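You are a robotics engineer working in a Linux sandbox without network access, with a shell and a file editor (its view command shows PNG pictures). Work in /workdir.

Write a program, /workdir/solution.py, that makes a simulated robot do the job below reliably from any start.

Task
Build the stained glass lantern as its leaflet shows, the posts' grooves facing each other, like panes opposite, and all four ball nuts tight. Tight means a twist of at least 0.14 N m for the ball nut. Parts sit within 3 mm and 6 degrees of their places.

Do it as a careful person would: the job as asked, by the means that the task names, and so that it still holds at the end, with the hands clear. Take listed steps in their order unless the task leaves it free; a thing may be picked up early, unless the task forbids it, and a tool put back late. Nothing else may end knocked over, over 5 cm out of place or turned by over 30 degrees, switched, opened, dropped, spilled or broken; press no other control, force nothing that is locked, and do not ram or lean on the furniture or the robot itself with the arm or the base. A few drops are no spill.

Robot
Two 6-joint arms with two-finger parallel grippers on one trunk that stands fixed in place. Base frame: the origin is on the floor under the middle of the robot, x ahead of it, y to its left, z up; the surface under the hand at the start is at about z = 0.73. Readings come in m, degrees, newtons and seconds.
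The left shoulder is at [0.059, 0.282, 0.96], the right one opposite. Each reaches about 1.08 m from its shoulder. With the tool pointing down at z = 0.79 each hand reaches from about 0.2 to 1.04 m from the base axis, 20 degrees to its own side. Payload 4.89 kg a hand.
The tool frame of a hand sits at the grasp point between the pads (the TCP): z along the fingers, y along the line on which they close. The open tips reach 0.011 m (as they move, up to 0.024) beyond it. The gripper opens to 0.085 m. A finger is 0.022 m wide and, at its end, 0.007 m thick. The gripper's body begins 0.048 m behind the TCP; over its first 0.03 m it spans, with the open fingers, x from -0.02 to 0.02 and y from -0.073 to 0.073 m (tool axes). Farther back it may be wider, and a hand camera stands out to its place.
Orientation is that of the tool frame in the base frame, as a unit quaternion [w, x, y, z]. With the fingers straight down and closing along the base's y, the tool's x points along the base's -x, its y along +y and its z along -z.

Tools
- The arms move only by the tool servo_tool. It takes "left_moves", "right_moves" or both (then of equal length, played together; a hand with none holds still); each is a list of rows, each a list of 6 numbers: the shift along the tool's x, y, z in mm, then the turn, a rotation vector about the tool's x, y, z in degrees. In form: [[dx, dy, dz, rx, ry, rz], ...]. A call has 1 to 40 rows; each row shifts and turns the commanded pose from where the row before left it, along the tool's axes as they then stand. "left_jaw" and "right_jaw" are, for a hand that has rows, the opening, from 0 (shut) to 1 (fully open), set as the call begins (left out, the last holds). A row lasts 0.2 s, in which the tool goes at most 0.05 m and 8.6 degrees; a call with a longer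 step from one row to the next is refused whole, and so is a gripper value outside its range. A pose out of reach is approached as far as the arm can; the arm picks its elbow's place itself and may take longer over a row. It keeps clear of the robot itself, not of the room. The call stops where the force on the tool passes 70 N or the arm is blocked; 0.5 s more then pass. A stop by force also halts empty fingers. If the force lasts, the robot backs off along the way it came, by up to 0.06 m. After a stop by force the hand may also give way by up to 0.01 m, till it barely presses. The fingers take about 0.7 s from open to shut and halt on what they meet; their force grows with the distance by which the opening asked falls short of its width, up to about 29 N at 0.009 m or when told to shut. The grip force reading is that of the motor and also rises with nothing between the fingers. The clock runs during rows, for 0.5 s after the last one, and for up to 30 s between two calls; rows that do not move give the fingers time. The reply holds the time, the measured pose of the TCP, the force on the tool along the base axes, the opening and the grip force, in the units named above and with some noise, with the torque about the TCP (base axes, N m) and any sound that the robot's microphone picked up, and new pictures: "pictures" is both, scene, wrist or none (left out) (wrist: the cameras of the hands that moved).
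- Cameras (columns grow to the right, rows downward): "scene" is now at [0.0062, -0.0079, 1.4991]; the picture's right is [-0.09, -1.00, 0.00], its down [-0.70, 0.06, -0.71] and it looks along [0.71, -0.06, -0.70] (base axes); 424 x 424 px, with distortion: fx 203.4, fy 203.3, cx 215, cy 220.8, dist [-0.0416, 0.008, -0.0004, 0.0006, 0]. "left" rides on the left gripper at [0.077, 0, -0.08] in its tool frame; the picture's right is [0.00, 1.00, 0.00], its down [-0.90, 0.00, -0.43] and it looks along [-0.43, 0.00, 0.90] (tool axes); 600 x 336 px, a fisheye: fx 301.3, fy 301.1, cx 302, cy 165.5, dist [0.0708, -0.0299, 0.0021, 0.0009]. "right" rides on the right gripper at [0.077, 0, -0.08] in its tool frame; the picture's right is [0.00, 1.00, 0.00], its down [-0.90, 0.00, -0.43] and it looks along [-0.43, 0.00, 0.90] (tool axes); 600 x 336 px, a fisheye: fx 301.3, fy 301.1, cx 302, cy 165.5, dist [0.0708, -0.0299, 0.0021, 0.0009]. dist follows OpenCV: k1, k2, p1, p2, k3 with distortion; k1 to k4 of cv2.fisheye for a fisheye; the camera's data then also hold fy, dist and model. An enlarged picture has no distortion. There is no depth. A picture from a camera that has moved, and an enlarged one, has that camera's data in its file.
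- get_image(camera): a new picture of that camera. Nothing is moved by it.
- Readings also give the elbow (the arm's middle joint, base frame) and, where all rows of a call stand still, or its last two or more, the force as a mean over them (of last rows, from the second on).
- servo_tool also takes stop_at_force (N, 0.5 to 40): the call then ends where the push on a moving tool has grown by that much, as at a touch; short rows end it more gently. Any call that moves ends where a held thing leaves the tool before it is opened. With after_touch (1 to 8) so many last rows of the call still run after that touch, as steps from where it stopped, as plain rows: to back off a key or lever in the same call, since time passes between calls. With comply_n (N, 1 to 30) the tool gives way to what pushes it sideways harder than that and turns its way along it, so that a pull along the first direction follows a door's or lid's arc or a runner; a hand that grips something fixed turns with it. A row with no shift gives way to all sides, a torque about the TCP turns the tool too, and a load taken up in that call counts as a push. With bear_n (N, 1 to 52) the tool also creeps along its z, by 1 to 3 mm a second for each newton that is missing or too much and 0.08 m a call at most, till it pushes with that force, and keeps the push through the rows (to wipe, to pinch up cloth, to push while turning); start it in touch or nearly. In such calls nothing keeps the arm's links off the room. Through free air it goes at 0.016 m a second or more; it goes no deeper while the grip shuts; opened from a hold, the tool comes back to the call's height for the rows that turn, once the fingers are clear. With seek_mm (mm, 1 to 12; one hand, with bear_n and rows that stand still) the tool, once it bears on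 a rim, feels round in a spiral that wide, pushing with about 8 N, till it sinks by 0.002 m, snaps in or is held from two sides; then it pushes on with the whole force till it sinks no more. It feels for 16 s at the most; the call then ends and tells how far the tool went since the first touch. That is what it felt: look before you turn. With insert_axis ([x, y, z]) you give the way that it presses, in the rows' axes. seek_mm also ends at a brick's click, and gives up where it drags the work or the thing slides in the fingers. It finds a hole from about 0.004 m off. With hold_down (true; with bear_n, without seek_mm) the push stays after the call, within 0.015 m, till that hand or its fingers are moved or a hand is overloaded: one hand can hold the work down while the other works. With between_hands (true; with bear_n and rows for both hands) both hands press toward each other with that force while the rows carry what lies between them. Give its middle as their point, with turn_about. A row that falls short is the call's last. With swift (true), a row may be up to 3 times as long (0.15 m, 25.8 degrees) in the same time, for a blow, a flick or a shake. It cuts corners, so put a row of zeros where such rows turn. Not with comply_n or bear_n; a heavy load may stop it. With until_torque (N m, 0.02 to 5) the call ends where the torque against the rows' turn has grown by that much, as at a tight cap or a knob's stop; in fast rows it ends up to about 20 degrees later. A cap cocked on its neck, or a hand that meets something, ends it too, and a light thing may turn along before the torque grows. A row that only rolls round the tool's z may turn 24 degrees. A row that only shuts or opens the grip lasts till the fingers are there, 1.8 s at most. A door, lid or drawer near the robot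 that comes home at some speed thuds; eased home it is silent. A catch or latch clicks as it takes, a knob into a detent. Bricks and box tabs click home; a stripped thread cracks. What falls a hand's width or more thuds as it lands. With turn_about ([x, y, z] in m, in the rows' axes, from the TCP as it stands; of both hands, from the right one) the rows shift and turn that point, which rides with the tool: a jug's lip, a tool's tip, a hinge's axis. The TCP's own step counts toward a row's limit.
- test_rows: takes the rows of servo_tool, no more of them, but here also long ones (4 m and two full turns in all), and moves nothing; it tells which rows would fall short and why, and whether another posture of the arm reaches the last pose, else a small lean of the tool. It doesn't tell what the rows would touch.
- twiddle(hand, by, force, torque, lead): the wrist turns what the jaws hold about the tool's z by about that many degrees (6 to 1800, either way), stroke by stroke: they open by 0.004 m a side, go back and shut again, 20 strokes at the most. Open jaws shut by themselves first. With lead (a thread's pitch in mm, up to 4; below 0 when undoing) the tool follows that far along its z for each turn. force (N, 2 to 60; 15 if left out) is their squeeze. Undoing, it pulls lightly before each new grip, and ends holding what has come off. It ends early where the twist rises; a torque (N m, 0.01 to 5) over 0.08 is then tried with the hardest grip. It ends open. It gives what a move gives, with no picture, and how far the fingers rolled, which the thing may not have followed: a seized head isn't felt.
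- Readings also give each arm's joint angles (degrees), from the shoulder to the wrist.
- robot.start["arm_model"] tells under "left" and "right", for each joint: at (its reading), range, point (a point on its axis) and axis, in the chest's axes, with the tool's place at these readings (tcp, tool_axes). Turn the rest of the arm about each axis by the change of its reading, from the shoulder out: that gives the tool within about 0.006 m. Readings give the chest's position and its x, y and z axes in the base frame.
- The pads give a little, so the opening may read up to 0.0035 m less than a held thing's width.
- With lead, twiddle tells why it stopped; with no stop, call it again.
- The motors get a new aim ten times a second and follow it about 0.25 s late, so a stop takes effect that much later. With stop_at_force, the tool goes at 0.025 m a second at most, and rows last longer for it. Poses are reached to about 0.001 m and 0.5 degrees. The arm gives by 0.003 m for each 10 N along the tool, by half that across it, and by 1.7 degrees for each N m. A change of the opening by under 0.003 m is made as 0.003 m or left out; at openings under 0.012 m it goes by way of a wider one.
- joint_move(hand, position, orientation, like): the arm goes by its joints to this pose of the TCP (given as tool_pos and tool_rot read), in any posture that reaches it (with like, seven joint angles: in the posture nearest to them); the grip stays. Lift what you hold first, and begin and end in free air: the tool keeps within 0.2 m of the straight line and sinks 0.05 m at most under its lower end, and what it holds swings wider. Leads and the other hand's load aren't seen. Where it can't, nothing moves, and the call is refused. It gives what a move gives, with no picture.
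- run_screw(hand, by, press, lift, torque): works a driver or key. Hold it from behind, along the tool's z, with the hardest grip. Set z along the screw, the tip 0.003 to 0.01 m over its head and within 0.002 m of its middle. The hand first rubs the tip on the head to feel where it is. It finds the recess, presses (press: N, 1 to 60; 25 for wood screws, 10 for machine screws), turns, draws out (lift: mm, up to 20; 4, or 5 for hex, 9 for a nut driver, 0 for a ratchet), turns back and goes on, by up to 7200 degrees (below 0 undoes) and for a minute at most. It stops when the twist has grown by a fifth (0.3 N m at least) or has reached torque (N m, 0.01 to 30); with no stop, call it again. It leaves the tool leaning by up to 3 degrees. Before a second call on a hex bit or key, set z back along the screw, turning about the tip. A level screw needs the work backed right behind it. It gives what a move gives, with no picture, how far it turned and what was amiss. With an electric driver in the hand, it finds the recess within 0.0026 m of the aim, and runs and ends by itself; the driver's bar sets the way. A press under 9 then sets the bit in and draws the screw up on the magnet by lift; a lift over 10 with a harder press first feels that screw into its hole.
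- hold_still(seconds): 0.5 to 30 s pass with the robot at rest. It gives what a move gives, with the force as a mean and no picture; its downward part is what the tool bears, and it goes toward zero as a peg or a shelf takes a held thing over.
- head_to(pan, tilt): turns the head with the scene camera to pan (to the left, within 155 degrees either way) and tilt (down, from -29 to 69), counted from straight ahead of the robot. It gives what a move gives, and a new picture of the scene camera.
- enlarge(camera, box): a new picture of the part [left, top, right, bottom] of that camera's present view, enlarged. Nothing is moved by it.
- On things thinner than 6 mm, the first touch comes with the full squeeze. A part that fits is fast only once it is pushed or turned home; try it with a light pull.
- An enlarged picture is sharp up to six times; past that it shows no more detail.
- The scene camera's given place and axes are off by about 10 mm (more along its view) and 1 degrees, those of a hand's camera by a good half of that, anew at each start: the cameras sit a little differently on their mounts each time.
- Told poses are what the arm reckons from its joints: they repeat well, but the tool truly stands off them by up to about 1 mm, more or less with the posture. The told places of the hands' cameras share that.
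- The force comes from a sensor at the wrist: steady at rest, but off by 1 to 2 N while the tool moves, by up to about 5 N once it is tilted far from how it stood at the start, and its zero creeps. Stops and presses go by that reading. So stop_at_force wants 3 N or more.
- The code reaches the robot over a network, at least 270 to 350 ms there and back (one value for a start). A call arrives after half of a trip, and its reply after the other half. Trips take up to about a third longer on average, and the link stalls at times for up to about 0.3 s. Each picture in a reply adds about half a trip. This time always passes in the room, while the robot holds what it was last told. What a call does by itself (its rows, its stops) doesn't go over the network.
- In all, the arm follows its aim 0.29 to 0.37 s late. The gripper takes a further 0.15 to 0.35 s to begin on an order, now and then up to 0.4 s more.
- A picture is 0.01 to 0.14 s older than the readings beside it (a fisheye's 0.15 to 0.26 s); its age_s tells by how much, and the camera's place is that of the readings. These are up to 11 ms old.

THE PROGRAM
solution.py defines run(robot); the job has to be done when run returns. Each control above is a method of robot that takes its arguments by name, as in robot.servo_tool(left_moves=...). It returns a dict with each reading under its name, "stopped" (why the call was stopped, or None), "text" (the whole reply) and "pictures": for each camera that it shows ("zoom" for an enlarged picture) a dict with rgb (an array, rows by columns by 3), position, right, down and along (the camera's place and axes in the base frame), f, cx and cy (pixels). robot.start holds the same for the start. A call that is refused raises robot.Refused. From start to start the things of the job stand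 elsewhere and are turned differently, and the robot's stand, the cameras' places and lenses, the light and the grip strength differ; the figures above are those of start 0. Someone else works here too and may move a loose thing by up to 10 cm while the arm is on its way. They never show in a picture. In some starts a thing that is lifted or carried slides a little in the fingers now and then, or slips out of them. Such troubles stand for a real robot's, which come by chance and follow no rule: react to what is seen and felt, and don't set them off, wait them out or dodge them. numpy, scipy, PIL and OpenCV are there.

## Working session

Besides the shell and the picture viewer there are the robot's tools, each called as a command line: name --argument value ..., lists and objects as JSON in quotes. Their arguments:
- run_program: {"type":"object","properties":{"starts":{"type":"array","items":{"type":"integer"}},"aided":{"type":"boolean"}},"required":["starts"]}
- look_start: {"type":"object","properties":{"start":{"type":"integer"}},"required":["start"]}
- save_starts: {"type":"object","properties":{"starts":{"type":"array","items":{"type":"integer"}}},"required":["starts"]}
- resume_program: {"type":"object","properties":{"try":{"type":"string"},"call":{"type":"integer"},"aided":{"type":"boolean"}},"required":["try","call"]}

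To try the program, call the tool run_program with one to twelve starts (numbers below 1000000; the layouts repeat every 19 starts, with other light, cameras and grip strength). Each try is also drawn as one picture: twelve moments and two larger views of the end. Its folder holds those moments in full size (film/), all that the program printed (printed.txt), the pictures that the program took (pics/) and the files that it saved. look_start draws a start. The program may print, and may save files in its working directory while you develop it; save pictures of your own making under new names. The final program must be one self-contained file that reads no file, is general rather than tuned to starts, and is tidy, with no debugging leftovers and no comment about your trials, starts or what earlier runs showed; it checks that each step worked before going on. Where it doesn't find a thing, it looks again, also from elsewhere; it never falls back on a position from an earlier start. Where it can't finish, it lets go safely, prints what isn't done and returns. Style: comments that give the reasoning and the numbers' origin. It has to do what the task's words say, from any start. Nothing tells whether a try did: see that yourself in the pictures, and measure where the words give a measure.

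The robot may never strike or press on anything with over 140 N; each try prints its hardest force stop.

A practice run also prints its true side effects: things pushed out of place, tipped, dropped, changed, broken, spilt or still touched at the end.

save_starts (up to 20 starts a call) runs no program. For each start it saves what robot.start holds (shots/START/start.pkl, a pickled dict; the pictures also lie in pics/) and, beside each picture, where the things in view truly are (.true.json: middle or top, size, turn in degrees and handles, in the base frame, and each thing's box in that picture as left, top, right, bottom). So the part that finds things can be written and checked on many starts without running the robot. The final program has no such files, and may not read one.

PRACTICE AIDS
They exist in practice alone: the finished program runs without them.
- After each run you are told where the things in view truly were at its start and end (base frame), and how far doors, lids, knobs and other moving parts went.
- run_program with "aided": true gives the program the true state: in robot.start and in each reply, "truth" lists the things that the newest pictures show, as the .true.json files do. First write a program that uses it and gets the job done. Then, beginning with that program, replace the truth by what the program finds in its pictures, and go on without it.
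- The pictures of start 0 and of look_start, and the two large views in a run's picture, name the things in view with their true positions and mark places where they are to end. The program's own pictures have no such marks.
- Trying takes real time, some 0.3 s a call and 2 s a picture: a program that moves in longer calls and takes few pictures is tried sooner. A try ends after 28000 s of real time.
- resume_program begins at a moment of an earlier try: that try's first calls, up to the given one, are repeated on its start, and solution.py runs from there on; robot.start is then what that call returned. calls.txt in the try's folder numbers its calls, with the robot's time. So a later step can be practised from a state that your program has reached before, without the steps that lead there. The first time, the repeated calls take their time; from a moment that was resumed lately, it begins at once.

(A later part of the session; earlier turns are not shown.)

```bash
cd /workdir; cat src/g_kinds.py
```

```text
# ---------------------------------------------------------------- the parts, and how to hold them

# The pose is the tool's, in the part's frame. Fingers that stop short of it by spare still get a hold.
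Grasp = namedtuple('Grasp', 'pose width cost spare', defaults=(0, 4))


def round_boxes(radius, height):
    """Three boxes that together hold a cylinder closely."""
    return [(-a * radius, a * radius, -b * radius, b * radius, 0, height) for a, b in ((1, 0.45), (0.8, 0.8), (0.45, 1))]


def diameters(height, width, depth, step=15):
    return [(Z * height, rot(Z * yaw) @ Y, width, depth) for yaw in range(0, 180, step)]


class Kind:
    """What is known of one kind of part.

    boxes: its bulk. skin: the part of its surface that shows the colour by which it is found.
    pinches: (middle, axis, width, depth): where the fingers can shut on it, and how far past that middle
    their tips may go. Those at the first one's height serve to build it in, with the tips at the height tips.
    rocks: from this tilt it falls back upright; that is well short of where its weight stands over its edge.
    lies: the other tilts at which it can be laid down.
    """

    def __init__(self, shape, boxes, pinches, tips, rocks=0, skin=None, gap=14.0, middle=None, lies=(90, 180)):
        self.shape, self.boxes, self.pinches, self.skin, self.gap = shape, boxes, pinches, skin or shape, gap
        self.rocks, self.tilts = rocks, [*range(0, rocks + 1, 8), *lies]
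        self.middle = Z * (middle or (self.skin.vertices[:, 2].max() + self.skin.vertices[:, 2].min()) / 2)
        self.grasps = [Grasp(hand_pose((*place[:2], tips + tip_z(width)), heading(axis) + turn), width)
                       for place, axis, width, _ in pinches if place[2] == pinches[0][0][2] for turn in (-90, 90)]
        self.balls = np.vstack([self.fill(np.reshape(b, (3, 2))) for b in boxes])
        self.bulk = join(box(*b).blind() for b in boxes)

    @staticmethod
    def fill(bounds):
        radius = min(np.ptp(bounds, axis=1).min() / 2, 10)
        lines = [np.linspace(a + radius, b - radius, int((b - a - 2 * radius) / 16 + 1.99)) for a, b in bounds]
        return np.array([(x, y, z, radius) for x in lines[0] for y in lines[1] for z in lines[2]])

    def wide(self, width):
        return min(width + self.gap, 85)


KINDS = {
    # The base is only slid, by the square part of a rod.
    'base': Kind(BASE, [(-66, 66, -66, 66, 0, PLATE)]
                 + [(x * ROD_AT - 3.5, x * ROD_AT + 3.5, y * ROD_AT - 3.5, y * ROD_AT + 3.5, 0, ROD_TOP) for x, y in CORNERS],
                 [(np.array([x * ROD_AT, y * ROD_AT, 115]), axis, 6.9, 12) for x, y in CORNERS for axis in (X, Y)], 103),
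    # The tips have to end above the ring that takes the dish, and above the dish that takes the light.
    'dish': Kind(DISH, round_boxes(23, 11.3), diameters(5.6, 46.2, 12), 4.5, 72),
    'light': Kind(LIGHT, round_boxes(19, 16), diameters(7.2, 38.2, 12), 7.5, 64, lathe([(19.1, 14.5), (0, 14.5)])),
    'post': Kind(POST, [(-10, 10, -10, 10, 0, POST_H)], diameters(POST_H - 16, 20, 9, 90), POST_H - 27, gap=10, lies=[90]),
    # A pane that lies flat can only be taken by its edges.
    'pane': Kind(PANE, [(-PANE_W / 2, PANE_W / 2, -2, 2, 0, PANE_H)],
                 [(Z * (PANE_H - 16), Y, PANE_T, 12), (Z * (PANE_H - 13), X, PANE_W, 4), (Z * PANE_H / 2, X, PANE_W, 4)],
                 PANE_H - 28, rocks=-1, lies=[90]),
    'frame': Kind(FRAME, [(-59, 59, -59, -31, 0, FRAME_H), (-59, 59, 31, 59, 0, FRAME_H), (-59, -31, -31, 31, 0, FRAME_H),
                          (31, 59, -31, 31, 0, FRAME_H)],
                  [(45 * s * axis + 4 * Z, axis, 28, 4) for axis in (X, Y) for s in (-1, 1)], 0.8, 48),
    # A nut that has rolled against something can still be taken by its ends.
    'nut': Kind(NUT, round_boxes(10, 12) + [(-6, 6, -6, 6, 12, 25)], diameters(7, 20, 9, 10) + [(Z * 12.5, Z, 25, 9)],
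                2.0, 32, middle=8),
    'roof': Kind(ROOF, [(-35, 35, -35, 35, 0, 12), (-22, 22, -22, 22, 12, 24), (-10, 10, -10, 10, 24, 52)],
                 diameters(46, 17.9, 9) + diameters(7.3, 70.1, 7, 90), 37, 48, lathe([(31, 8.7), (8, 32)], 4)),
}


class Part:
    def __init__(self, kind, name):
        self.type, self.kind, self.name = kind, KINDS[kind], name
        self.pose = None        # where it is, or was last seen
        self.lost = False       # it has left the fingers, and has not been looked for since
        self.astray = False     # it has fallen or was moved, so it may lie in any way
        self.missed = []        # tool poses at which the fingers did not get hold of it
        self.held = None        # its pose in the tool frame, while it is in a hand
        self.taken = None       # the same, as it was when the fingers shut or when it last slid
        self.width = None       # of the pinch in which it is held
        self.seat = None        # its pose in the frame of the base, once it is built in
        self.colours = None     # of a pane, as it stood in its slot

    def grasp(self):
        return Grasp(inv(self.held), self.width)

    def outline(self, T=None, margin=0.0):
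        """Corners of its boxes in the base frame."""
        corners = [(x, y, z) for b in np.array(self.kind.boxes) + margin * np.array([-1, 1] * 3)
                   for x in b[:2] for y in b[2:4] for z in b[4:]]
        return apply(self.pose if T is None else T, corners)


def levelled(T, kind, axis=None):
    """The pose turned about the part's middle till one of its axes, the steepest if none is named, is vertical."""
    up = max([*T[:3, :3].T, *-T[:3, :3].T], key=lambda a: a[2]) if axis is None else T[:3, :3] @ axis
    R = rot(unit(np.cross(up, Z)) * np.degrees(np.arccos(min(up[2], 1)))) @ T[:3, :3]
    return pose(apply(T, kind.middle) - R @ kind.middle, R)


def lowest(T, balls):
    return (apply(T, balls[:, :3])[:, 2] - balls[:, 3]).min()


def landings(kind, grasp):
    """(tilt, pose over a table at z = 0) in which a part that is held like this can be set down, the best first.
    Those past kind.rocks leave it lying."""
    balls = moved_balls(grasp.pose, hand_balls(round(grasp.width)))
    fingers = balls[:, 3] < 4
    body = np.vstack([np.c_[kind.shape.vertices, np.zeros(len(kind.shape.vertices))], balls[fingers]])
    rest = np.vstack([balls[~fingers], moved_balls(grasp.pose, np.array([(0, 0, -Arm.HAND, 76)]))])
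    if abs(grasp.pose[2, 1]) > 0.5:         # held by its ends
        options = [(90, hand_pose((0, 0, 0), 0) @ inv(grasp.pose))]
    else:
        options = [(tilt, spin(grasp.pose[:3, 1], sign * tilt)) for tilt in kind.tilts for sign in (1, -1)[:1 + (0 < tilt < 180)]]
    for tilt, T in options:
        T = shift(z=0.7 - lowest(T, body)) @ T
        if lowest(T, rest) > 3 and (T @ grasp.pose)[2, 2] < -0.05:
            yield tilt, T


def leaning_grasps(part):
    """Grasps of a part however it lies, with the hand at any lean. The finger tips go as low as the ground
    lets them or, at a cost, stay higher to clear a board's edge."""
    ground = apply(part.pose, part.kind.shape.vertices)[:, 2].min() + 0.7
    for place, axis, width, depth in part.kind.pinches:
        middle, axis = apply(part.pose, place), part.pose[:3, :3] @ axis
        for y in (axis, -axis) if abs(axis[2]) < 0.5 else ():
            x = unit(np.cross(Z, y))
            for lean in (-33, -22, -11, 0, 11, 22, 33, 45):
                # The more the hand leans, the nearer the lower corner of its pads comes to the middle.
                side, down = np.sign(lean) * PAD, np.cross(x, y)
                T = (pose(middle, np.c_[x, y, down]) @ shift(-side * (1 - abs(lean) / 45), 0, depth)
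                     @ spin(Y, lean) @ shift(side, 0, -tip_z(width)))
                rise = max(ground - min(lowest(T, hand_balls(round(w))) for w in (width, part.kind.wide(width))), 0) / -down[2]
                for back in [rise] + [depth - left for left in (3, 1) if depth - left > rise + 1]:
                    if back < depth - 0.5:
                        yield Grasp(inv(part.pose) @ shift(*-back * down) @ T, width,
                                    abs(lean) / 12 + 8 * abs(y[2]) + 3 * max(back - depth + 4, 0), min(depth - back + 0.5, 5))


# ---------------------------------------------------------------- measuring a part in close pictures

def in_colour(picture, material):
    """The picture with nothing in it but how much each pixel looks like the material."""
    out = copy(picture)
    out.plain = True
    out.logs = np.dstack([cv2.GaussianBlur(MATERIALS[material](*cv2.split(against_table(picture))), (0, 0), 2)] * 3)
    return out


def agreement(picture, shape):
    """For a picture from in_colour: its share inside the shape's outline less that in a band round it."""
    mask = silhouette(picture, apply(inv(picture.camera), shape.vertices), shape.faces)
    side = int(np.sqrt(mask.sum()) / 6) * 2 + 1
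    free = silhouette(picture, apply(inv(picture.hand.mount), picture.own.vertices), picture.own.faces) == 0
    inside, band = free & (mask > 0), free & (cv2.dilate(mask, np.ones((side, side), np.uint8)) > mask)
    share = picture.logs[::2, ::2, 0]
    return float(share[inside].mean() - share[band].mean()) if inside.any() and band.any() else 0.0


def crossing(pictures, points):
    """The point nearest to the rays from each camera through its point."""
    across = [np.eye(3) - np.outer(*[unit(point - at(p.camera))] * 2) for p, point in zip(pictures, points)]
    return np.linalg.lstsq(sum(across), sum(A @ point for A, point in zip(across, points)), rcond=None)[0]


def attitudes(part, yaw):
    """The ways in which a small part may lie: flat, or tilted on a board's edge; a nut mostly on its side."""
    tilts = {'nut': [(90, 20), (110, 20), (68, 30), (20, 60), (180, 360)], 'frame': [(10, 90)]}.get(part.type, [(18, 45)])
    if part.astray and part.type != 'nut':
        tilts += [(8, 90), (35, 30), (55, 30)] + [(tilt, 20) for tilt in (90, 115, 140) if part.type in ('dish', 'light', 'roof')]
    level = rot(Z * yaw) @ (rot(Y * 90) @ rot(Z * 90) if part.type in ('post', 'pane') else np.eye(3))
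    return [level] + [rot(rot(Z * (yaw + way)) @ Y * tilt) @ level for tilt, step in tilts for way in range(0, 360, step)]


def measure_small(part, pictures, others, room):
    """Pose of a low part from pictures that show it near where it is expected, and how sure that is."""
    material, heights, pattern, size, yaws = LOOKS[part.type]
    near, kind, points, reach = apply(part.pose, part.kind.middle), part.kind, [], 40 if part.astray else 22
    for picture in pictures:
        view = Overview([picture], near, size + reach, 1.0)
        found = [s for s in view.spots(material, [near[2] - TABLE], pattern, size, yaws, 0.3) if norm(s[1:3] - near[:2]) < reach]
        if not found:
            return part.pose, 0.0
        points.append(np.r_[found[0][1:3], near[2]])
    middle = crossing(pictures, points)
    middle[2] = np.clip(middle[2], TABLE, near[2] + 2 * reach - 32)
    plain = [in_colour(p, material) for p in pictures]

    def score(T):
        return min(agreement(p, kind.skin.placed(T)) for p in plain)

    def afloat(T):
        """What to take off for a pose in which the part would hang in the air or sink into something."""
        gap = room.gaps(np.c_[apply(T, kind.shape.vertices), np.zeros(len(kind.shape.vertices))], (part.name,)).min()
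        return 0.02 * np.clip(abs(gap) - 2, 0, 8)
    guesses = [pose(middle - R @ kind.middle, R) for R in attitudes(part, found[0][3])]
    level, guesses = guesses[0], sorted(guesses, key=score, reverse=True)[:6]
    if part.type == 'nut':          # its outline is much the same end for end
        guesses += [T @ shift(z=19) @ spin(X, 180) for T in guesses[:2]]
    fits = [fit_pose(plain, kind.skin, T, (3, 3, 4, 10, 10, 10), (24, 12, 6), shift(*middle), others, 8)[0] for T in guesses]
    if part.type == 'nut':          # polished brass has many edges of its own, so its colour counts as much
        fits = [fit_pose(pictures, NUT, T, (1, 1, 1, 3, 3, 3), (6, 4, 3), shift(*middle), others, 4) for T in fits]
        fits = [(T, (quality + score(T)) / 2) for T, quality in fits]
    else:
        fits = [fit_pose(pictures, kind.shape, T, (2, 2, 3, 6, 6, 4), (16, 8, 4, 3), shift(*middle), others)
                for T in sorted(fits, key=score)[-3:] + [level]]
    T, quality = max(fits, key=lambda r: r[1] - afloat(r[0]))
    if part.type == 'nut':
        return levelled(T, kind) if tilt_of(T) < 8 else T, quality
    # What lies nearly flat most likely lies quite flat, on the table or on a board.
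    if np.abs(T[2, :3]).max() > 0.985:
        level = levelled(T, kind)
        for ground in pictures[0].hand.table + np.array([0, BOARD]):
            guess = shift(z=ground - apply(level, kind.shape.vertices)[:, 2].min()) @ level
            fits.append(fit_pose(pictures, kind.shape, guess, (2, 2, 0.7, 0.3, 0.3, 2), (16, 8, 4, 3), shift(*middle), others))
    return max(fits, key=lambda r: r[1] - afloat(r[0]))


def measure_post(part, pictures, others):
    """A standing post: its four turns differ by the notches in its top."""
    top = Shape(POST.vertices, POST.faces, POST.edges[(POST.vertices[POST.edges[:, :2], 2] > 1).all(1)])
    bar = lathe([(10, 0), (10, POST_H), (0, POST_H)], 4) + lathe([(3.85, POST_H - 0.1), (3.85, POST_H)], 4)
    guess = part.pose
    if part.astray:
        plain = [in_colour(p, 'beech') for p in pictures]
        guess = max((flat((*at(part.pose)[:2] + (x, y), pictures[0].hand.table + z), yaw)
                     for x in range(-14, 15, 4) for y in range(-14, 15, 4) for z in (0, BOARD) for yaw in range(0, 90, 18)),
                    key=lambda T: sum(agreement(p, bar.placed(T)) for p in plain))
    T = max((fit_pose(pictures, bar, shift(x, y) @ guess, (3, 3, 1, 0.3, 0.3, 5), (24, 12, 6), others=others, spacing=8)
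             for x, y in [(0, 0), (3, 0), (-3, 0), (0, 3), (0, -3)]), key=lambda r: r[1])[0]
    T = max((fit_pose(pictures, top, T @ spin(Z, k), (0.3, 0.3, 0.5, 0.01, 0.01, 1), (4, 3), spacing=3)
             for k in range(0, 360, 90)), key=lambda r: r[1])[0]
    return fit_pose(pictures, POST, T, (0.5, 0.5, 1, 0.3, 0.3, 1), (6, 4, 3), others=others)


def measure_pane(part, pictures, others):
    """A pane in its slot, where it leans to one side or the other."""
    return max((fit_pose(pictures, PANE, part.pose @ shift(x, y) @ spin(X, lean), (3, 3, 1, 2, 0.3, 2), (20, 10, 5, 3),
                         part.pose, others) for lean in (-2, 2) for x in (-3, 3) for y in (-5, 0, 5)), key=lambda r: r[1])


def colours(part, pictures, others):
    """The tints of a pane's glass on a 5 mm grid, with NaN where no picture shows it well."""
    grid = np.array([[(x, 0, PANE_H / 2 + z) for z in range(-45, 46, 5)] for x in range(-30, 31, 5)])
    face, out = apply(part.pose, grid.reshape(-1, 3)), np.full((grid.size // 3, 2), np.nan)
    for picture in pictures:
        if abs(unit(at(picture.camera) - face.mean(0)) @ part.pose[:3, 1]) > 0.12:
            view = inv(picture.camera)
            uv = picture.project(face)
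            seen = picture.holds(uv) & ~hidden(apply(view, face), (picture.cover() + others).placed(view))
            out[seen] = against_table(picture)[tuple(uv[seen, ::-1].astype(int).T)][:, :2]
    return out.reshape(*grid.shape[:2], 2)


def follow(part, picture, guess, spread, axes=None, others=None):
    """Pose of a part near a guess from one picture, and how sure that is."""
    picture = copy(picture)
    picture.plain = part.type == 'nut'
    return fit_pose([picture], part.kind.shape, guess, spread, (20, 10, 5, 3), axes, others)


def lead_end(along, across, step):
    """For a patch in which a lead runs down the rows, from its two slopes: how much each spot looks like the
    middle of the lead's round end. Its sides have to lead up to there unbroken, and not go on."""
    def edges(slope, places):
        strength = np.linalg.norm(slope, axis=2)
        kernel = np.zeros((2 * int(12 / step) + 1, 2 * int(r / step + 1) + 1), np.float32)
        kernel[tuple((np.round(np.array(places) / step).astype(int) + np.array(kernel.shape) // 2).T)] = 1
        return cv2.filter2D(strength / (strength + 0.15), -1, kernel / kernel.sum())
    r = PANE_T / 2
    inside, beyond = np.arange(-12, 0, step), np.arange(r, 2 * r, step)
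    cap = [edges(along * c + across * s, [(r * c, r * s)]) for c, s in (rot(Z * a)[:2, 0] for a in range(-50, 51, 25))]
    return (np.mean(cap, axis=0) + edges(across, [(a, b) for a in inside for b in (-r, r)])
            - edges(across, [(a, b) for a in beyond for b in (-r, r)]) - 2 * edges(along, [(a, 0) for a in inside]))


def measure_edge_on(part, picture):
    """A pane that is held by its faces is only a line to the camera. Three marks on that line tell how it has
    slid and turned: its two ends, and the glint on the top corner, 1.4 mm short of that corner's middle."""
    r, step = PANE_T / 2, 0.2
    corners = apply(part.taken, [(s * (PANE_W / 2 - r), 0, z) for s in (-1, 1) for z in (r, PANE_H - r)])
    steps, sides, pads = np.arange(-24, 16, step), np.arange(-4, 4.1, step), shift(z=tip_z(PANE_T) - 6)
    slopes, offsets, margins = [], [], []
    for which, sign, glint in ((X + Z, 1, False), (X - Z, 1, True), (-X - Z, -1, False)):
        corner = max(corners, key=lambda c: c @ which)
        way = sign * unit(np.cross(Y, corner - at(picture.hand.mount)))
        uv = picture.project(apply(picture.tool, corner + steps[:, None, None] * way + sides[:, None] * Y))
        patch = cv2.remap(picture.logs, *uv.T.reshape(2, len(steps), -1).astype(np.float32), cv2.INTER_LINEAR,
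                          borderMode=cv2.BORDER_REPLICATE)
        along, across = np.gradient(patch, step, axis=(0, 1))
        if glint:
            score = cv2.blur(-along[..., 2], (9, 5))[:, np.abs(sides) < 0.7].max(1)
        else:
            score = lead_end(along, across, step)[:, np.abs(sides) < 1.5].max(1)
        score[steps < -12] = -1
        best = steps[score.argmax()]
        margins.append(score.max() - score[np.abs(steps - best) > 2.5].max())
        offsets.append(best - (1.4 if glint else 0.3))
        slopes.append((way[0], way[2], np.radians(way @ np.cross(Y, corner - at(pads)))))
    J = np.array(slopes)            # each mark is good to 0.3 mm, the pose at the grasp to 1 mm and 1 degree
    x, z, turn = np.linalg.solve(J.T @ J + 0.3 ** 2 * np.eye(3), J.T @ offsets)
    pads = picture.tool @ pads
    T = pads @ shift(x, 0, z) @ spin(Y, turn) @ inv(pads) @ picture.tool @ part.taken
    return inv(picture.tool) @ follow(part, picture, T, (0, 0.5, 0, 0.2, 0, 0.4), pads)[0], min(margins[0], margins[2]) + 0.1


def measure_held(part, picture):
    """Pose of a part in the tool frame. Between the flat pads it can only slide along x and z and turn about y."""
    if part.width == PANE_T:
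        return measure_edge_on(part, picture)

    def attempt(x, z, turn, spread):
        return follow(part, picture, pads @ shift(x, 0, z) @ spin(Y, turn) @ inv(pads) @ picture.tool @ part.taken, spread, pads)
    pads = picture.tool @ shift(z=tip_z(part.width) - 6)
    # A picture cannot tell a shift along its line of sight, so it is taken to be in the less well known direction.
    T, quality = attempt(0, 0, 0, (0.25, 0.5, 1.5, 0.3, 0.5, 0.4) if part.type == 'nut' else (1, 0.7, 0.7, 0.3, 1, 0.4))
    if quality < 0.75:
        slid = max((attempt(x, z, turn, (3, 0.7, 3, 0.5, 5, 0.7)) for x in (-4, 0, 4) for z in (0, 5) for turn in (-8, 0, 8)),
                   key=lambda r: r[1])
        if slid[1] > max(quality + 0.1, 0.5):
            T, quality = slid
            part.taken = inv(picture.tool) @ T
    return inv(picture.tool) @ T, quality
```

```bash
cd /workdir; cat src/h_scene.py src/b_parts.py src/c_vision.py
```

```text
# ---------------------------------------------------------------- knowing the table

class Bench:
    """The two hands, the parts, and where everything is."""

    def __init__(self, robot):
        self.robot, self.room = robot, Room()
        self.left, self.right = Hand(robot, 'left', self.room), Hand(robot, 'right', self.room)
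        self.left.other, self.right.other = self.right, self.left
        self.active = self.left
        self.base, self.dish, self.light, self.frame, self.roof = (
            Part(kind, kind) for kind in ('base', 'dish', 'light', 'frame', 'roof'))
        self.posts, self.panes, self.nuts = ([Part(kind, f'{kind} {n}') for n in (1, 2, 3, 4)] for kind in ('post', 'pane', 'nut'))
        self.parts = [self.base, self.dish, self.light, *self.posts, *self.panes, self.frame, *self.nuts, self.roof]
        self.overview = None

    def use(self, hand):
        """Only one arm is over the table at a time."""
        if self.active is not hand:
            self.active.park()
            self.active = hand
        return hand

    def lay(self, part, T):
        """Notes where a part is. What is built in goes along with the base."""
        part.pose = T
        self.room.put(part.name, T, part.kind.boxes)
        for other in self.parts if part is self.base else ():
            if other.seat is not None:
                self.lay(other, T @ other.seat)

    def around(self, part, reach=170):
        """The bulk of the other parts near this one, which may hide some of it."""
        return join([NOTHING] + [p.kind.bulk.placed(p.pose) for p in self.parts
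                                 if p is not part and p.pose is not None and p.held is None and p.seat is None
                                 and norm(at(p.pose) - at(part.pose)) < reach])

    def lantern(self):
        """The base and what is built in, in the base's frame. Glass and polished brass only hide things."""
        shapes = [BASE]
        for part in self.parts:
            if part.seat is not None:
                shapes.append((part.kind.shape if part.type in ('dish', 'post', 'frame') else part.kind.bulk).placed(part.seat))
        return join(shapes)

    # ---- the first look

    def scan(self, hand, y, rows=((930, 25), (650, 10), (370, 0))):
        """Pictures of a strip of the table, 750 mm wide, from a height that clears all but the walls."""
        pictures = []
        for x, slant in rows:
            views = [hand.viewpoint(np.array([x, y, TABLE]), 430 / np.cos(np.radians(slant + more)), yaw, slant + more)
                     for yaw, more in ((0, 0), (0, -12), (-90, 0), (90, 0), (180, 15))]
            view = next((T for T in views if self.use(hand).route(T, 85)), None)
            if view is not None:
                hand.travel(view, 85)
                pictures += [hand.picture([left, 0, left + 220, 220]) for left in (85, 295)]
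        if not pictures:
            raise Trouble(f'the {hand.side} hand has no place to look from')
        hand.wood = table_tint(pictures) if hand.wood is None else hand.wood
        return pictures

    def survey(self):
        self.left.park()
        self.active = self.right
        pictures = self.scan(self.right, -290)
        pictures += self.scan(self.left, 140)
        self.note_room(Overview(pictures), 15)
        if not self.spot(self.base, self.tidy(Overview(pictures))):
            self.search(self.left, self.base)
        # Nothing else is known yet, so the hands keep above the height of the tallest part.
        self.room.put('unknown', shift(z=TABLE), [(200, 1200, -800, 800, 0, 165)])
        for hand in (self.left, self.right):
            self.calibrate(self.use(hand))
        self.room.remove('unknown')
        self.overview = Overview(pictures)
        self.note_room(self.overview, 3)
        view = self.tidy(Overview(pictures))
        self.note_rack(view)
        for part in (self.frame, self.roof, self.dish, self.light, *self.nuts):
            self.spot(part, self.tidy(view))
        self.note_tray()

    def note_room(self, view, margin):
        back, right, sheets = room_limits(view)
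        self.room.put('walls', np.eye(4), [(back - margin, 2000, -1500, 1500, 0, 2000), (-500, 2000, -1500, right + margin, 0, 2000)])
        for n in range(3):
            self.room.remove(f'leaflet {n}')
        for n, (T, half) in enumerate(sheets[:3]):
            # A leaflet leans back from its foot, on a stand.
            self.room.put(f'leaflet {n}', T, [(LEAFLET_LEAN * z - margin, 250, -half - margin, half + margin, z, z + 80)
                                              for z in (0, 80, 160, 240)])

    def note_rack(self, view):
        for attempt in range(3):
            found = view.spots(*LOOKS['rack'], least=0.35)
            if found:
                break
            view = self.tidy(Overview(self.scan(self.left, (220, 60)[attempt % 2], ((800, 10), (600, 0), (420, 0)))))
        else:
            raise Trouble('the posts were not found')
        _, x, y, yaw = found[0]
        rack = flat((x, y, TABLE + BOARD), yaw)
        # The panes stand on that side of the posts on which their board goes on.
        board = view.layer('board', BOARD)[0]
        rack = max((rack, rack @ spin(Z, 180)), key=lambda T: board[np.linalg.norm(view.grid - apply(T, (60, 0, 0))[:2], axis=2) < 22].mean())
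        self.room.put('rack', rack, [(-33, 215, -97, 97, -BOARD, 0)])
        for k, (post, pane) in enumerate(zip(self.posts, self.panes)):
            self.lay(post, rack @ shift(0, (1.5 - k) * PITCH))
            self.lay(pane, rack @ shift(ROWS, (1.5 - k) * PITCH))
        # All that stands beyond the rack belongs to someone else.
        edge = apply(rack, [(x, y, 0) for x in (-33, 215) for y in (-97, 97)])[:, 1].max()
        self.room.put('other kit', shift(z=TABLE), [(200, 1200, edge + 35, 900, 0, 160)])

    def note_tray(self):
        if self.frame.pose is not None:
            view = Overview(self.overview.pictures, at(self.frame.pose), 300, 2.0)
            for _, x, y, yaw in view.spots(*LOOKS['tray'], least=0.3)[:1]:
                seen = [p for p in view.pictures if p.hand is self.right]
                tray = fit_pose(seen, box(*TRAY), flat((x, y, self.right.table), yaw), (8, 8, 0.5, 0.1, 0.1, 3), (24, 12, 6, 4))[0]
                tray = max((tray, tray @ spin(Z, 180)), key=lambda T: (inv(T) @ self.frame.pose)[0, 3])
                self.room.put('tray', tray, [TRAY] + TRAY_BARS)

    def calibrate(self, hand):
        """Finds how the camera sits on its hand: only the true mount makes all views of the base agree."""
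        def scene(x):
            base = BASE.placed(self.base.pose @ nudge(x[6:]))
            return [(base + p.cover()).placed(inv(p.tool @ MOUNT @ nudge(x[:6]))) for p in pictures]
        for attempt in range(3):
            pictures = []
            for yaw, slant in ((0, 25), (60, 0), (130, 25), (0, -5), (-70, 25), (-140, 5)):
                hand.look(apply(self.base.pose, (0, 0, 50)), 290, yaw + 20 * attempt, slant, 30)
                pictures.append(hand.picture_of(self.base.outline(), 1.3))
            spread = (10, 10, 12, 0.6, 0.6, 0.6, 12, 12, 2, 0.2, 0.2, 4)
            x, quality = fit(pictures, scene, spread, (60, 40, 24, 12, 6, 3, 3), spacing=7)
            if np.sort(quality)[1] > 0.6:
                hand.mount = MOUNT @ nudge(x[:6])
                self.lay(self.base, self.base.pose @ nudge(x[6:]))
                hand.table = self.base.pose[2, 3]
                return
            self.search(hand, self.base)
        raise Trouble(f'the {hand.side} camera could not be calibrated')

    # ---- finding one part

    def tidy(self, view, but=None):
        """Hides all in an overview that is known, except the boards and one part."""
        for name, boxes in self.room.things.items():
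            if name not in ('table', 'trunk', 'walls', 'tray', 'rack', 'unknown', but and but.name):
                view.hide(boxes)
        return view

    def spot(self, part, view):
        """Looks for a part in an overview; of several like it, takes the one nearest to where it was."""
        found = [(*s, look) for look in LOOKS if look.endswith(part.type) for s in view.spots(*LOOKS[look])]
        found = [s for s in found if s[0] > 0.8 * max(found)[0]]
        if found:
            _, x, y, yaw, look = max(found) if part.pose is None else min(found, key=lambda s: norm(s[1:3] - at(part.pose)[:2]))
            if look in ('base', 'standing post'):
                self.lay(part, flat((x, y, TABLE), yaw if part.pose is None else yaw_of(part.pose) + wrap(yaw - yaw_of(part.pose), 90)))
            else:
                R = attitudes(part, yaw)[0]
                self.lay(part, pose((x, y, TABLE + LOOKS[look][1][0]) - R @ part.kind.middle, R))
        return bool(found)

    def search(self, hand, part, attempt=0):
        """Looks for a part round where it was last seen, then over the whole table from other places."""
        part.astray, part.lost = True, False
        if part.pose is not None:
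            near = apply(part.pose, part.kind.middle) * [1, 1, 0] + Z * TABLE
            for yaw in (0, 100):
                hand.look(near, 400, yaw - 70 * attempt, 12, 85)
                pictures = [hand.picture([left, 0, left + 300, 300]) for left in (60, 240)]
                if self.spot(part, self.tidy(Overview(pictures, near, 260), part)):
                    return
        for y in (-280, -60, 160):
            if self.spot(part, self.tidy(Overview(self.scan(hand, y, ((900, 20), (700, 0), (520, 0), (340, 0)))), part)):
                return
        raise Trouble(f'the {part.name} was not found')

    def locate(self, hand, part):
        """Measures a loose part in two close views, a quarter turn apart."""
        for attempt in range(5):
            if part.pose is None or part.lost or attempt > (part.type == 'pane'):
                self.search(hand, part, attempt // 2)
            tall = part.type in ('post', 'pane') and tilt_of(part.pose) < 10
            target = apply(part.pose, part.kind.middle + Z * 35 * tall)
            distance = {'base': 330, 'frame': 240, 'post': 240, 'pane': 240}.get(part.type, 200) + 40 * part.astray
            yaw = (yaw_of(part.pose) if part.type == 'pane' else hand.yaw()) + 40 * attempt
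            pictures, slant = [], 30 if part.type == 'nut' else 20       # from above, a nut's two ends look alike
            for yaws in ((yaw, yaw + 180), (yaw - 90, yaw + 90)):
                hand.look(target, distance, min(yaws, key=lambda a: abs(wrap(a - hand.yaw() / 2))), slant, 85,
                          (part.name,), [p.camera for p in pictures])
                pictures.append(hand.picture_of(part.outline(margin=22 if part.astray else 10)))
            others = self.around(part)
            if part is self.base:
                T, quality = fit_pose(pictures, self.lantern(), part.pose, (10, 10, 1, 0.2, 0.2, 4), (60, 40, 24, 12, 6, 3),
                                      others=others, spacing=7)
            elif tall:
                T, quality = (measure_post if part.type == 'post' else measure_pane)(part, pictures, others)
            else:
                T, quality = measure_small(part, pictures, others, self.room)
            if quality > 0.5:
                self.lay(part, T)
                if part.type != 'pane' or self.read_pane(part, colours(part, pictures, others)):
                    return
        raise Trouble(f'the {part.name} was not recognised')

    def read_pane(self, pane, seen):
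        """Keeps the first good view of a pane's colours. They tell which end is the top once it has fallen."""
        if np.isfinite(seen[..., 0]).sum() < 30:
            return pane.colours is not None and not pane.astray
        if pane.colours is None:
            pane.colours = seen
        elif pane.astray:
            upright, turned = (min(np.nanmean(np.abs(seen[::x, ::z] - pane.colours)) for x in (1, -1)) for z in (1, -1))
            if turned < upright:
                self.lay(pane, pane.pose @ shift(z=PANE_H) @ spin(Y, 180))
        return True

# ---------------------------------------------------------------- the kit
# The sizes were measured on the parts. Each part has its origin in the middle of its underside.

TABLE = 730.0           # as the task gives it; the cameras measure the last millimetres
BOARD = 10.0            # the two boards on which the kit is laid out
PITCH, ROWS = 44.0, 130.0       # on their board, posts and panes stand in two rows
PLATE, RING = 22.0, 2.7         # top of the base plate, and height of the ring on it
ROD_AT, ROD_TOP = 45.05, 150.0
POST_H, PANE_H, PANE_W, PANE_T, FRAME_H = 110.0, 108.0, 77.0, 3.6, 8.0
FRAME_Z = PLATE + POST_H
NUT_Z = FRAME_Z + FRAME_H
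ROOF_PLUG = 6.0
LEAFLET_LEAN = 0.15     # mm back for each mm up, at the least
CORNERS = [(1, 1), (-1, 1), (-1, -1), (1, -1)]

ROD = (lathe([(3.45, PLATE), (3.45, 127), (2.9, 130.5)], 4)
       + lathe([(2.95, 130.5), (2.95, 148.5), (2.0, ROD_TOP), (0, ROD_TOP)], 12))
RODS = [ROD.placed(shift(ROD_AT * x, ROD_AT * y)) for x, y in CORNERS]
# The plate's edges are rounded, so its outline shows short of its top and its underside.
BASE = (lathe([(65.85, 1.7), (65.85, PLATE - 1.7), (0, PLATE - 1.7)], 4) + join(RODS)
        + lathe([(27.45, PLATE + RING), (23.45, PLATE + RING)]))
DISH = lathe([(0, 0), (23.1, 0), (23.1, 11.3), (20.05, 11.3), (20.05, 2.2), (0, 2.2)])
LIGHT = lathe([(0, 0), (19.1, 0), (19.1, 14.5), (0, 14.5)])
NUT = lathe([(2.6, 0), (10.05, 0), (10.05, 12.1), (7, 12.1), (3.9, 15), (5.8, 17), (6.55, 21.2),
             (3, 24.2), (0, 25)], 16, 25)
# A post has a square bore, and grooves in its faces toward +x and +y.
POST = (prism([(-10, -10), (10, -10), (10, -2.9), (5.7, -2.9), (5.7, 2.9), (10, 2.9), (10, 10),
               (2.9, 10), (2.9, 5.7), (-2.9, 5.7), (-2.9, 10), (-10, 10)], 0, POST_H)
        + lathe([(3.95, 0), (3.95, POST_H)], 4)
        + join(box(*r, 0, POST_H).blind() for r in [(-10, -4, -10, 10), (-4, 10, -10, -4), (4, 5.6, -4, 5.6),
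                                                    (-4, 4, 4, 5.6), (3, 10, 3, 10)]))
FRAME = (lathe([(31, 0), (59, 0), (59, FRAME_H), (31, FRAME_H), (31, 0)], 4)
         + join(lathe([(3.5, 0), (3.5, FRAME_H)], 12).placed(shift(ROD_AT * x, ROD_AT * y)) for x, y in CORNERS))
ROOF = (lathe([(30, 0), (30, ROOF_PLUG), (35.05, ROOF_PLUG), (35.05, 8.7), (0, 8.7)], 4)
        + lathe([(31, 8.7), (8, 32)], 4).blind() + lathe([(10.05, 32), (10.05, 34.1), (0, 34.1)], 4)
        + lathe([(0, 40.2), (8.95, 40.2), (8.95, 51.7), (0, 51.7)], 16))
TRAY = (-135, 135, -104.5, 104.5, 0, BOARD)
TRAY_BARS = [(-4, 128, y - 4.5, y + 4.5, BOARD, 22) for y in (11, 65)]        # the frame rests on these


def make_pane():
    """Glass in the x-z plane with a round lead along each of its four edges."""
    r = PANE_T / 2
    x, z = PANE_W / 2 - r, PANE_H - r

    def lead(length):
        return lathe([(0, -r), (0.7 * r, -0.7 * r), (r, 0), (r, length), (0.7 * r, length + 0.7 * r),
                      (0, length + r)], 8, 60)
    return (join(lead(z - r).placed(shift(s * x, 0, r)) for s in (-1, 1))
            + join(lead(2 * x).placed(shift(-x, 0, h) @ spin(Y, 90)) for h in (r, z))
            + box(-x, x, -0.8, 0.8, r, z).blind())


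PANE = make_pane()


# ---------------------------------------------------------------- the gripper
# The told mount of a hand camera, in the tool frame. The true one is found at each start.
MOUNT = pose((77, 0, -80.2), rot(Y * -25.5) @ rot(Z * 90))
PAD = 11.0              # half a finger's width


def tip_z(opening):
    """How far the finger tips reach beyond the TCP: they swing on links 57.5 mm long."""
    return np.sqrt(57.5 ** 2 - (opening / 2 - 5.7) ** 2) - 33.6


def finger_cover(opening):
    """What the fingers and their links hide from the camera."""
    t, half = tip_z(opening), opening / 2
    return join(box(-x, x, s * (half + near), s * (half + far), t - back, t - front).blind()
                for s in (-1, 1) for x, near, far, front, back in
                [(11.6, 0.2, 7.5, -0.3, 38), (8, 7, 19, 8, 38), (20, 0, 36, 37, 70), (20, -half, 40, 72, 90)])


@lru_cache(None)
def hand_balls(opening):
    """The gripper and its camera as balls (x, y, z, radius) in the tool frame; the last eight are its back part."""
    t, half = tip_z(opening), opening / 2
    knuckle = np.array([55 + 0.083 * opening, -64 - 0.27 * opening])
    side = [(x, half + 3.5, t - 3.5 - 6 * k, 3.5) for x in (-7.5, -2.5, 2.5, 7.5) for k in range(6)]
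    side += [(x, half + y, t - 0.5, 0.5) for x in (-10, 10) for y in (0.5, 6.5)]
    side += [(0, half + 9.5, t - 16, 7.5), (0, half + 11, t - 27, 8.5)]
    for x in (-9, 9):
        for k in np.linspace(0, 1, 4):
            side.append((x, *((1 - k) * np.array([half + 10, t - 45]) + k * np.array([15, -77])), 10.5))
            side.append((x, *((1 - k) * np.array([half + 23, t - 50]) + k * knuckle), 10.5))
    side = np.array(side + [(0, 26, -88, 22), (-38, 8, -102, 20)])
    back = [(0, 0, -85, 22), (55, 0, -107, 13)] + [(83, y, -93, 20) for y in (-14, 0, 14)]
    return np.vstack([side, side * [1, -1, 1, 1], back, [(0, 0, z, 41) for z in (-125, -160, -195)]])


# ---------------------------------------------------------------- fitting shapes to pictures

class Picture:
    """An enlarged (so undistorted) picture, with the pose of the tool that carried the camera."""

    def __init__(self, data, hand):
        self.rgb, self.f, self.middle = data['rgb'], data['f'], np.array([data['cx'], data['cy']])
        axes = Rotation.from_matrix(np.array([data['right'], data['down'], data['along']]).T).as_matrix()
        self.tool = pose(np.array(data['position']) * 1000, axes) @ inv(MOUNT)
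        self.hand, self.own = hand, finger_cover(hand.opening) + hand.carried
        self.plain = False      # a plain picture shows outlines only
        # Logarithms make an edge equally strong in light and in shadow; the 25 tames dark grain.
        self.logs = np.log(cv2.GaussianBlur(self.rgb.astype(np.float32), (0, 0), 0.8) + 25)

    @property
    def camera(self):
        return self.tool @ self.hand.mount

    def pixels(self, points):
        """Pixels of points in the camera's frame."""
        return points[:, :2] / np.maximum(points[:, 2:], 1) * self.f + self.middle

    def project(self, points):
        return self.pixels(apply(inv(self.camera), np.reshape(points, (-1, 3))))

    def holds(self, uv, margin=4):
        height, width = self.rgb.shape[:2]
        return ((uv > margin) & (uv < [width - 1 - margin, height - 1 - margin])).all(-1)

    def cover(self):
        """The hand's own fingers and what they carry, in the base frame."""
        return self.own.placed(self.tool)


def hidden(points, shape):
    """Which points lie behind the shape; both in the camera's frame."""
    quads = shape.vertices[shape.faces]
    normals = np.cross(quads[:, 2] - quads[:, 0], quads[:, 3] - quads[:, 1])
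    offsets = (normals * quads[:, 0]).sum(1)
    share = offsets / (points @ normals.T + 1e-12)
    hit = (share > 0) & (share < 1 - 0.8 / np.linalg.norm(points, axis=1, keepdims=True))
    for k in range(4):
        hit &= points @ (np.cross(quads[:, k], quads[:, (k + 1) % 4]) * np.sign(offsets)[:, None]).T >= 0
    return hit.any(1)


def silhouette(picture, vertices, faces):
    """What these faces, given in the camera's frame, cover of the picture, at half its size."""
    mask = np.zeros(picture.rgb[::2, ::2].shape[:2], np.uint8)
    for quad in np.round(np.clip(picture.pixels(vertices), -1e4, 1e4)[faces] * 4).astype(np.int32):
        cv2.fillConvexPoly(mask, quad, 1, shift=3)
    return mask


def edge_points(picture, shape, spacing):
    """Evenly spaced visible points on the edges of a shape that is given in the camera's frame."""
    V, quads, edges = shape.vertices, shape.vertices[shape.faces], shape.edges
    facing = (np.cross(quads[:, 2] - quads[:, 0], quads[:, 3] - quads[:, 1]) * quads[:, 0]).sum(1) > 0
    edges = edges[((edges[:, 2] < 0) | (facing[edges[:, 2]] != facing[edges[:, 3]])) & (V[edges[:, :2], 2] > 15).all(1)]
    along = picture.pixels(V[edges[:, 1]]) - picture.pixels(V[edges[:, 0]])
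    lengths = np.linalg.norm(along, axis=1)
    ends = np.r_[0, np.cumsum(np.minimum(lengths, 1500))]
    marks = np.arange(spacing / 2, ends[-1], spacing)
    k = np.searchsorted(ends, marks, 'right') - 1
    i, j, t = edges[k, 0], edges[k, 1], (marks - ends[k]) / (ends[k + 1] - ends[k])
    t = (t * V[i, 2] / (t * V[i, 2] + (1 - t) * V[j, 2]))[:, None]
    points = V[i] * (1 - t) + V[j] * t
    uv = picture.pixels(points)
    ok = picture.holds(uv)
    if picture.plain:
        body = silhouette(picture, V, shape.faces[np.isin(shape.faces[:, 0], shape.edges[:, :2])])
        ok[ok] = cv2.erode(body, np.ones((3, 3), np.uint8))[tuple(np.round(uv[ok, ::-1].T / 2).astype(int))] == 0
    ok[ok] = ~hidden(points[ok], shape)
    return i[ok], j[ok], t[ok], uv[ok], (along[k] / lengths[k, None])[ok]


def edges_near(picture, uv, tangents, reach):
    """Offsets and strengths (0 to 1) of the four strongest parallel edges within reach of each point."""
    normals, steps = tangents[:, ::-1] * [-1, 1], np.arange(-reach - 2, reach + 3)
    lines = []
    for side in (-2, 0, 2):
        grid = (uv[:, None] + normals[:, None] * steps[:, None] + tangents[:, None] * side).astype(np.float32)
        lines.append(cv2.remap(picture.logs, grid[..., 0], grid[..., 1], cv2.INTER_LINEAR,
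                               borderMode=cv2.BORDER_REPLICATE))
    mean = sum(lines) / 3
    slope = (np.linalg.norm(mean[:, 2:] - mean[:, :-2], axis=2) / 2
             - np.linalg.norm(lines[2] - lines[0], axis=2)[:, 1:-1] / 4)
    left, mid, right = slope[:, :-2], slope[:, 1:-1], slope[:, 2:]
    peaks = np.where((mid >= left) & (mid > right), np.maximum(mid - 0.008, 0), 0)     # 0.008 is grain
    offsets = steps[2:-2] + np.clip((left - right) / np.minimum(2 * (left + right - 2 * mid), -1e-9), -0.5, 0.5)
    best = np.argsort(-peaks, 1)[:, :4]
    peaks = np.take_along_axis(peaks, best, 1)
    return normals, np.take_along_axis(offsets, best, 1), peaks / (peaks + 0.04)


def fit(pictures, scene, spread, reaches, start=None, spacing=5):
    """Finds the parameters x at which the edges of scene(x) lie on edges of the pictures.

    scene(x) gives one shape for each picture, in its camera's frame; spread says how far from 0
    each parameter may be. Each model point is drawn softly to the edges near it, less and less far.
    Returns x and, for each picture, the share of the points that ended on an edge.
    """
    spread = np.asarray(spread, float)
    x = np.zeros(len(spread)) if start is None else np.array(start, float)
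    quality = np.zeros(len(pictures))
    for reach in reaches:
        moved = [scene(x + 0.01 * step) for step in np.eye(len(x))]
        rows = []
        for n, (picture, shape) in enumerate(zip(pictures, scene(x))):
            i, j, t, uv, tangents = edge_points(picture, shape, spacing)
            if len(i) >= 12:
                normals, offsets, strengths = edges_near(picture, uv, tangents, reach)
                slopes = [((picture.pixels(m[n].vertices[i] * (1 - t) + m[n].vertices[j] * t) - uv) * normals).sum(1)
                          for m in moved]
                rows.append((np.transpose(slopes) / 0.01, offsets, strengths, np.full(len(i), n)))
        if not rows:
            return x, np.zeros(len(pictures))
        J, offsets, strengths, owner = (np.concatenate(part) for part in zip(*rows))
        dx = np.zeros(len(x))
        for sigma in np.geomspace(reach / 2, max(reach / 8, 0.8), 12):
            pull = strengths * np.exp(-0.5 * ((offsets - (J @ dx)[:, None]) / sigma) ** 2)
            pull /= pull.sum(1, keepdims=True) + 0.3
            weight = 0.25 / sigma ** 2          # neighbouring points err alike, so four count as one
            dx = np.linalg.solve(J.T @ (J * pull.sum(1, keepdims=True)) * weight + np.diag(spread ** -2),
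                                 J.T @ (pull * offsets).sum(1) * weight - x / spread ** 2)
        x = x + dx
        near = ((np.abs(offsets - (J @ dx)[:, None]) < 1.6) * strengths).max(1)
        quality = np.array([np.minimum(near[owner == n] * 4, 1).mean() if (owner == n).any() else 0.0
                            for n in range(len(pictures))])
    return x, quality


def fit_pose(pictures, shape, guess, spread, reaches=(16, 8, 4, 3), axes=None, others=None, spacing=5):
    """Pose of one shape near a guess, and the share of its edges that the worst picture confirms.
    spread: shifts along and turns about the given axes. others: a shape that may stand in front."""
    axes = shift(*at(guess)) if axes is None else axes
    rest = inv(axes) @ guess
    cameras = [inv(p.camera) for p in pictures]
    covers = [(p.cover() if others is None else p.cover() + others.blind()).placed(c) for p, c in zip(pictures, cameras)]

    def scene(x):
        return [shape.placed(c @ axes @ nudge(x) @ rest) + cover for c, cover in zip(cameras, covers)]
    x, quality = fit(pictures, scene, np.maximum(spread, 1e-3), reaches, spacing=spacing)
    return axes @ nudge(x) @ rest, float(quality.min())
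```

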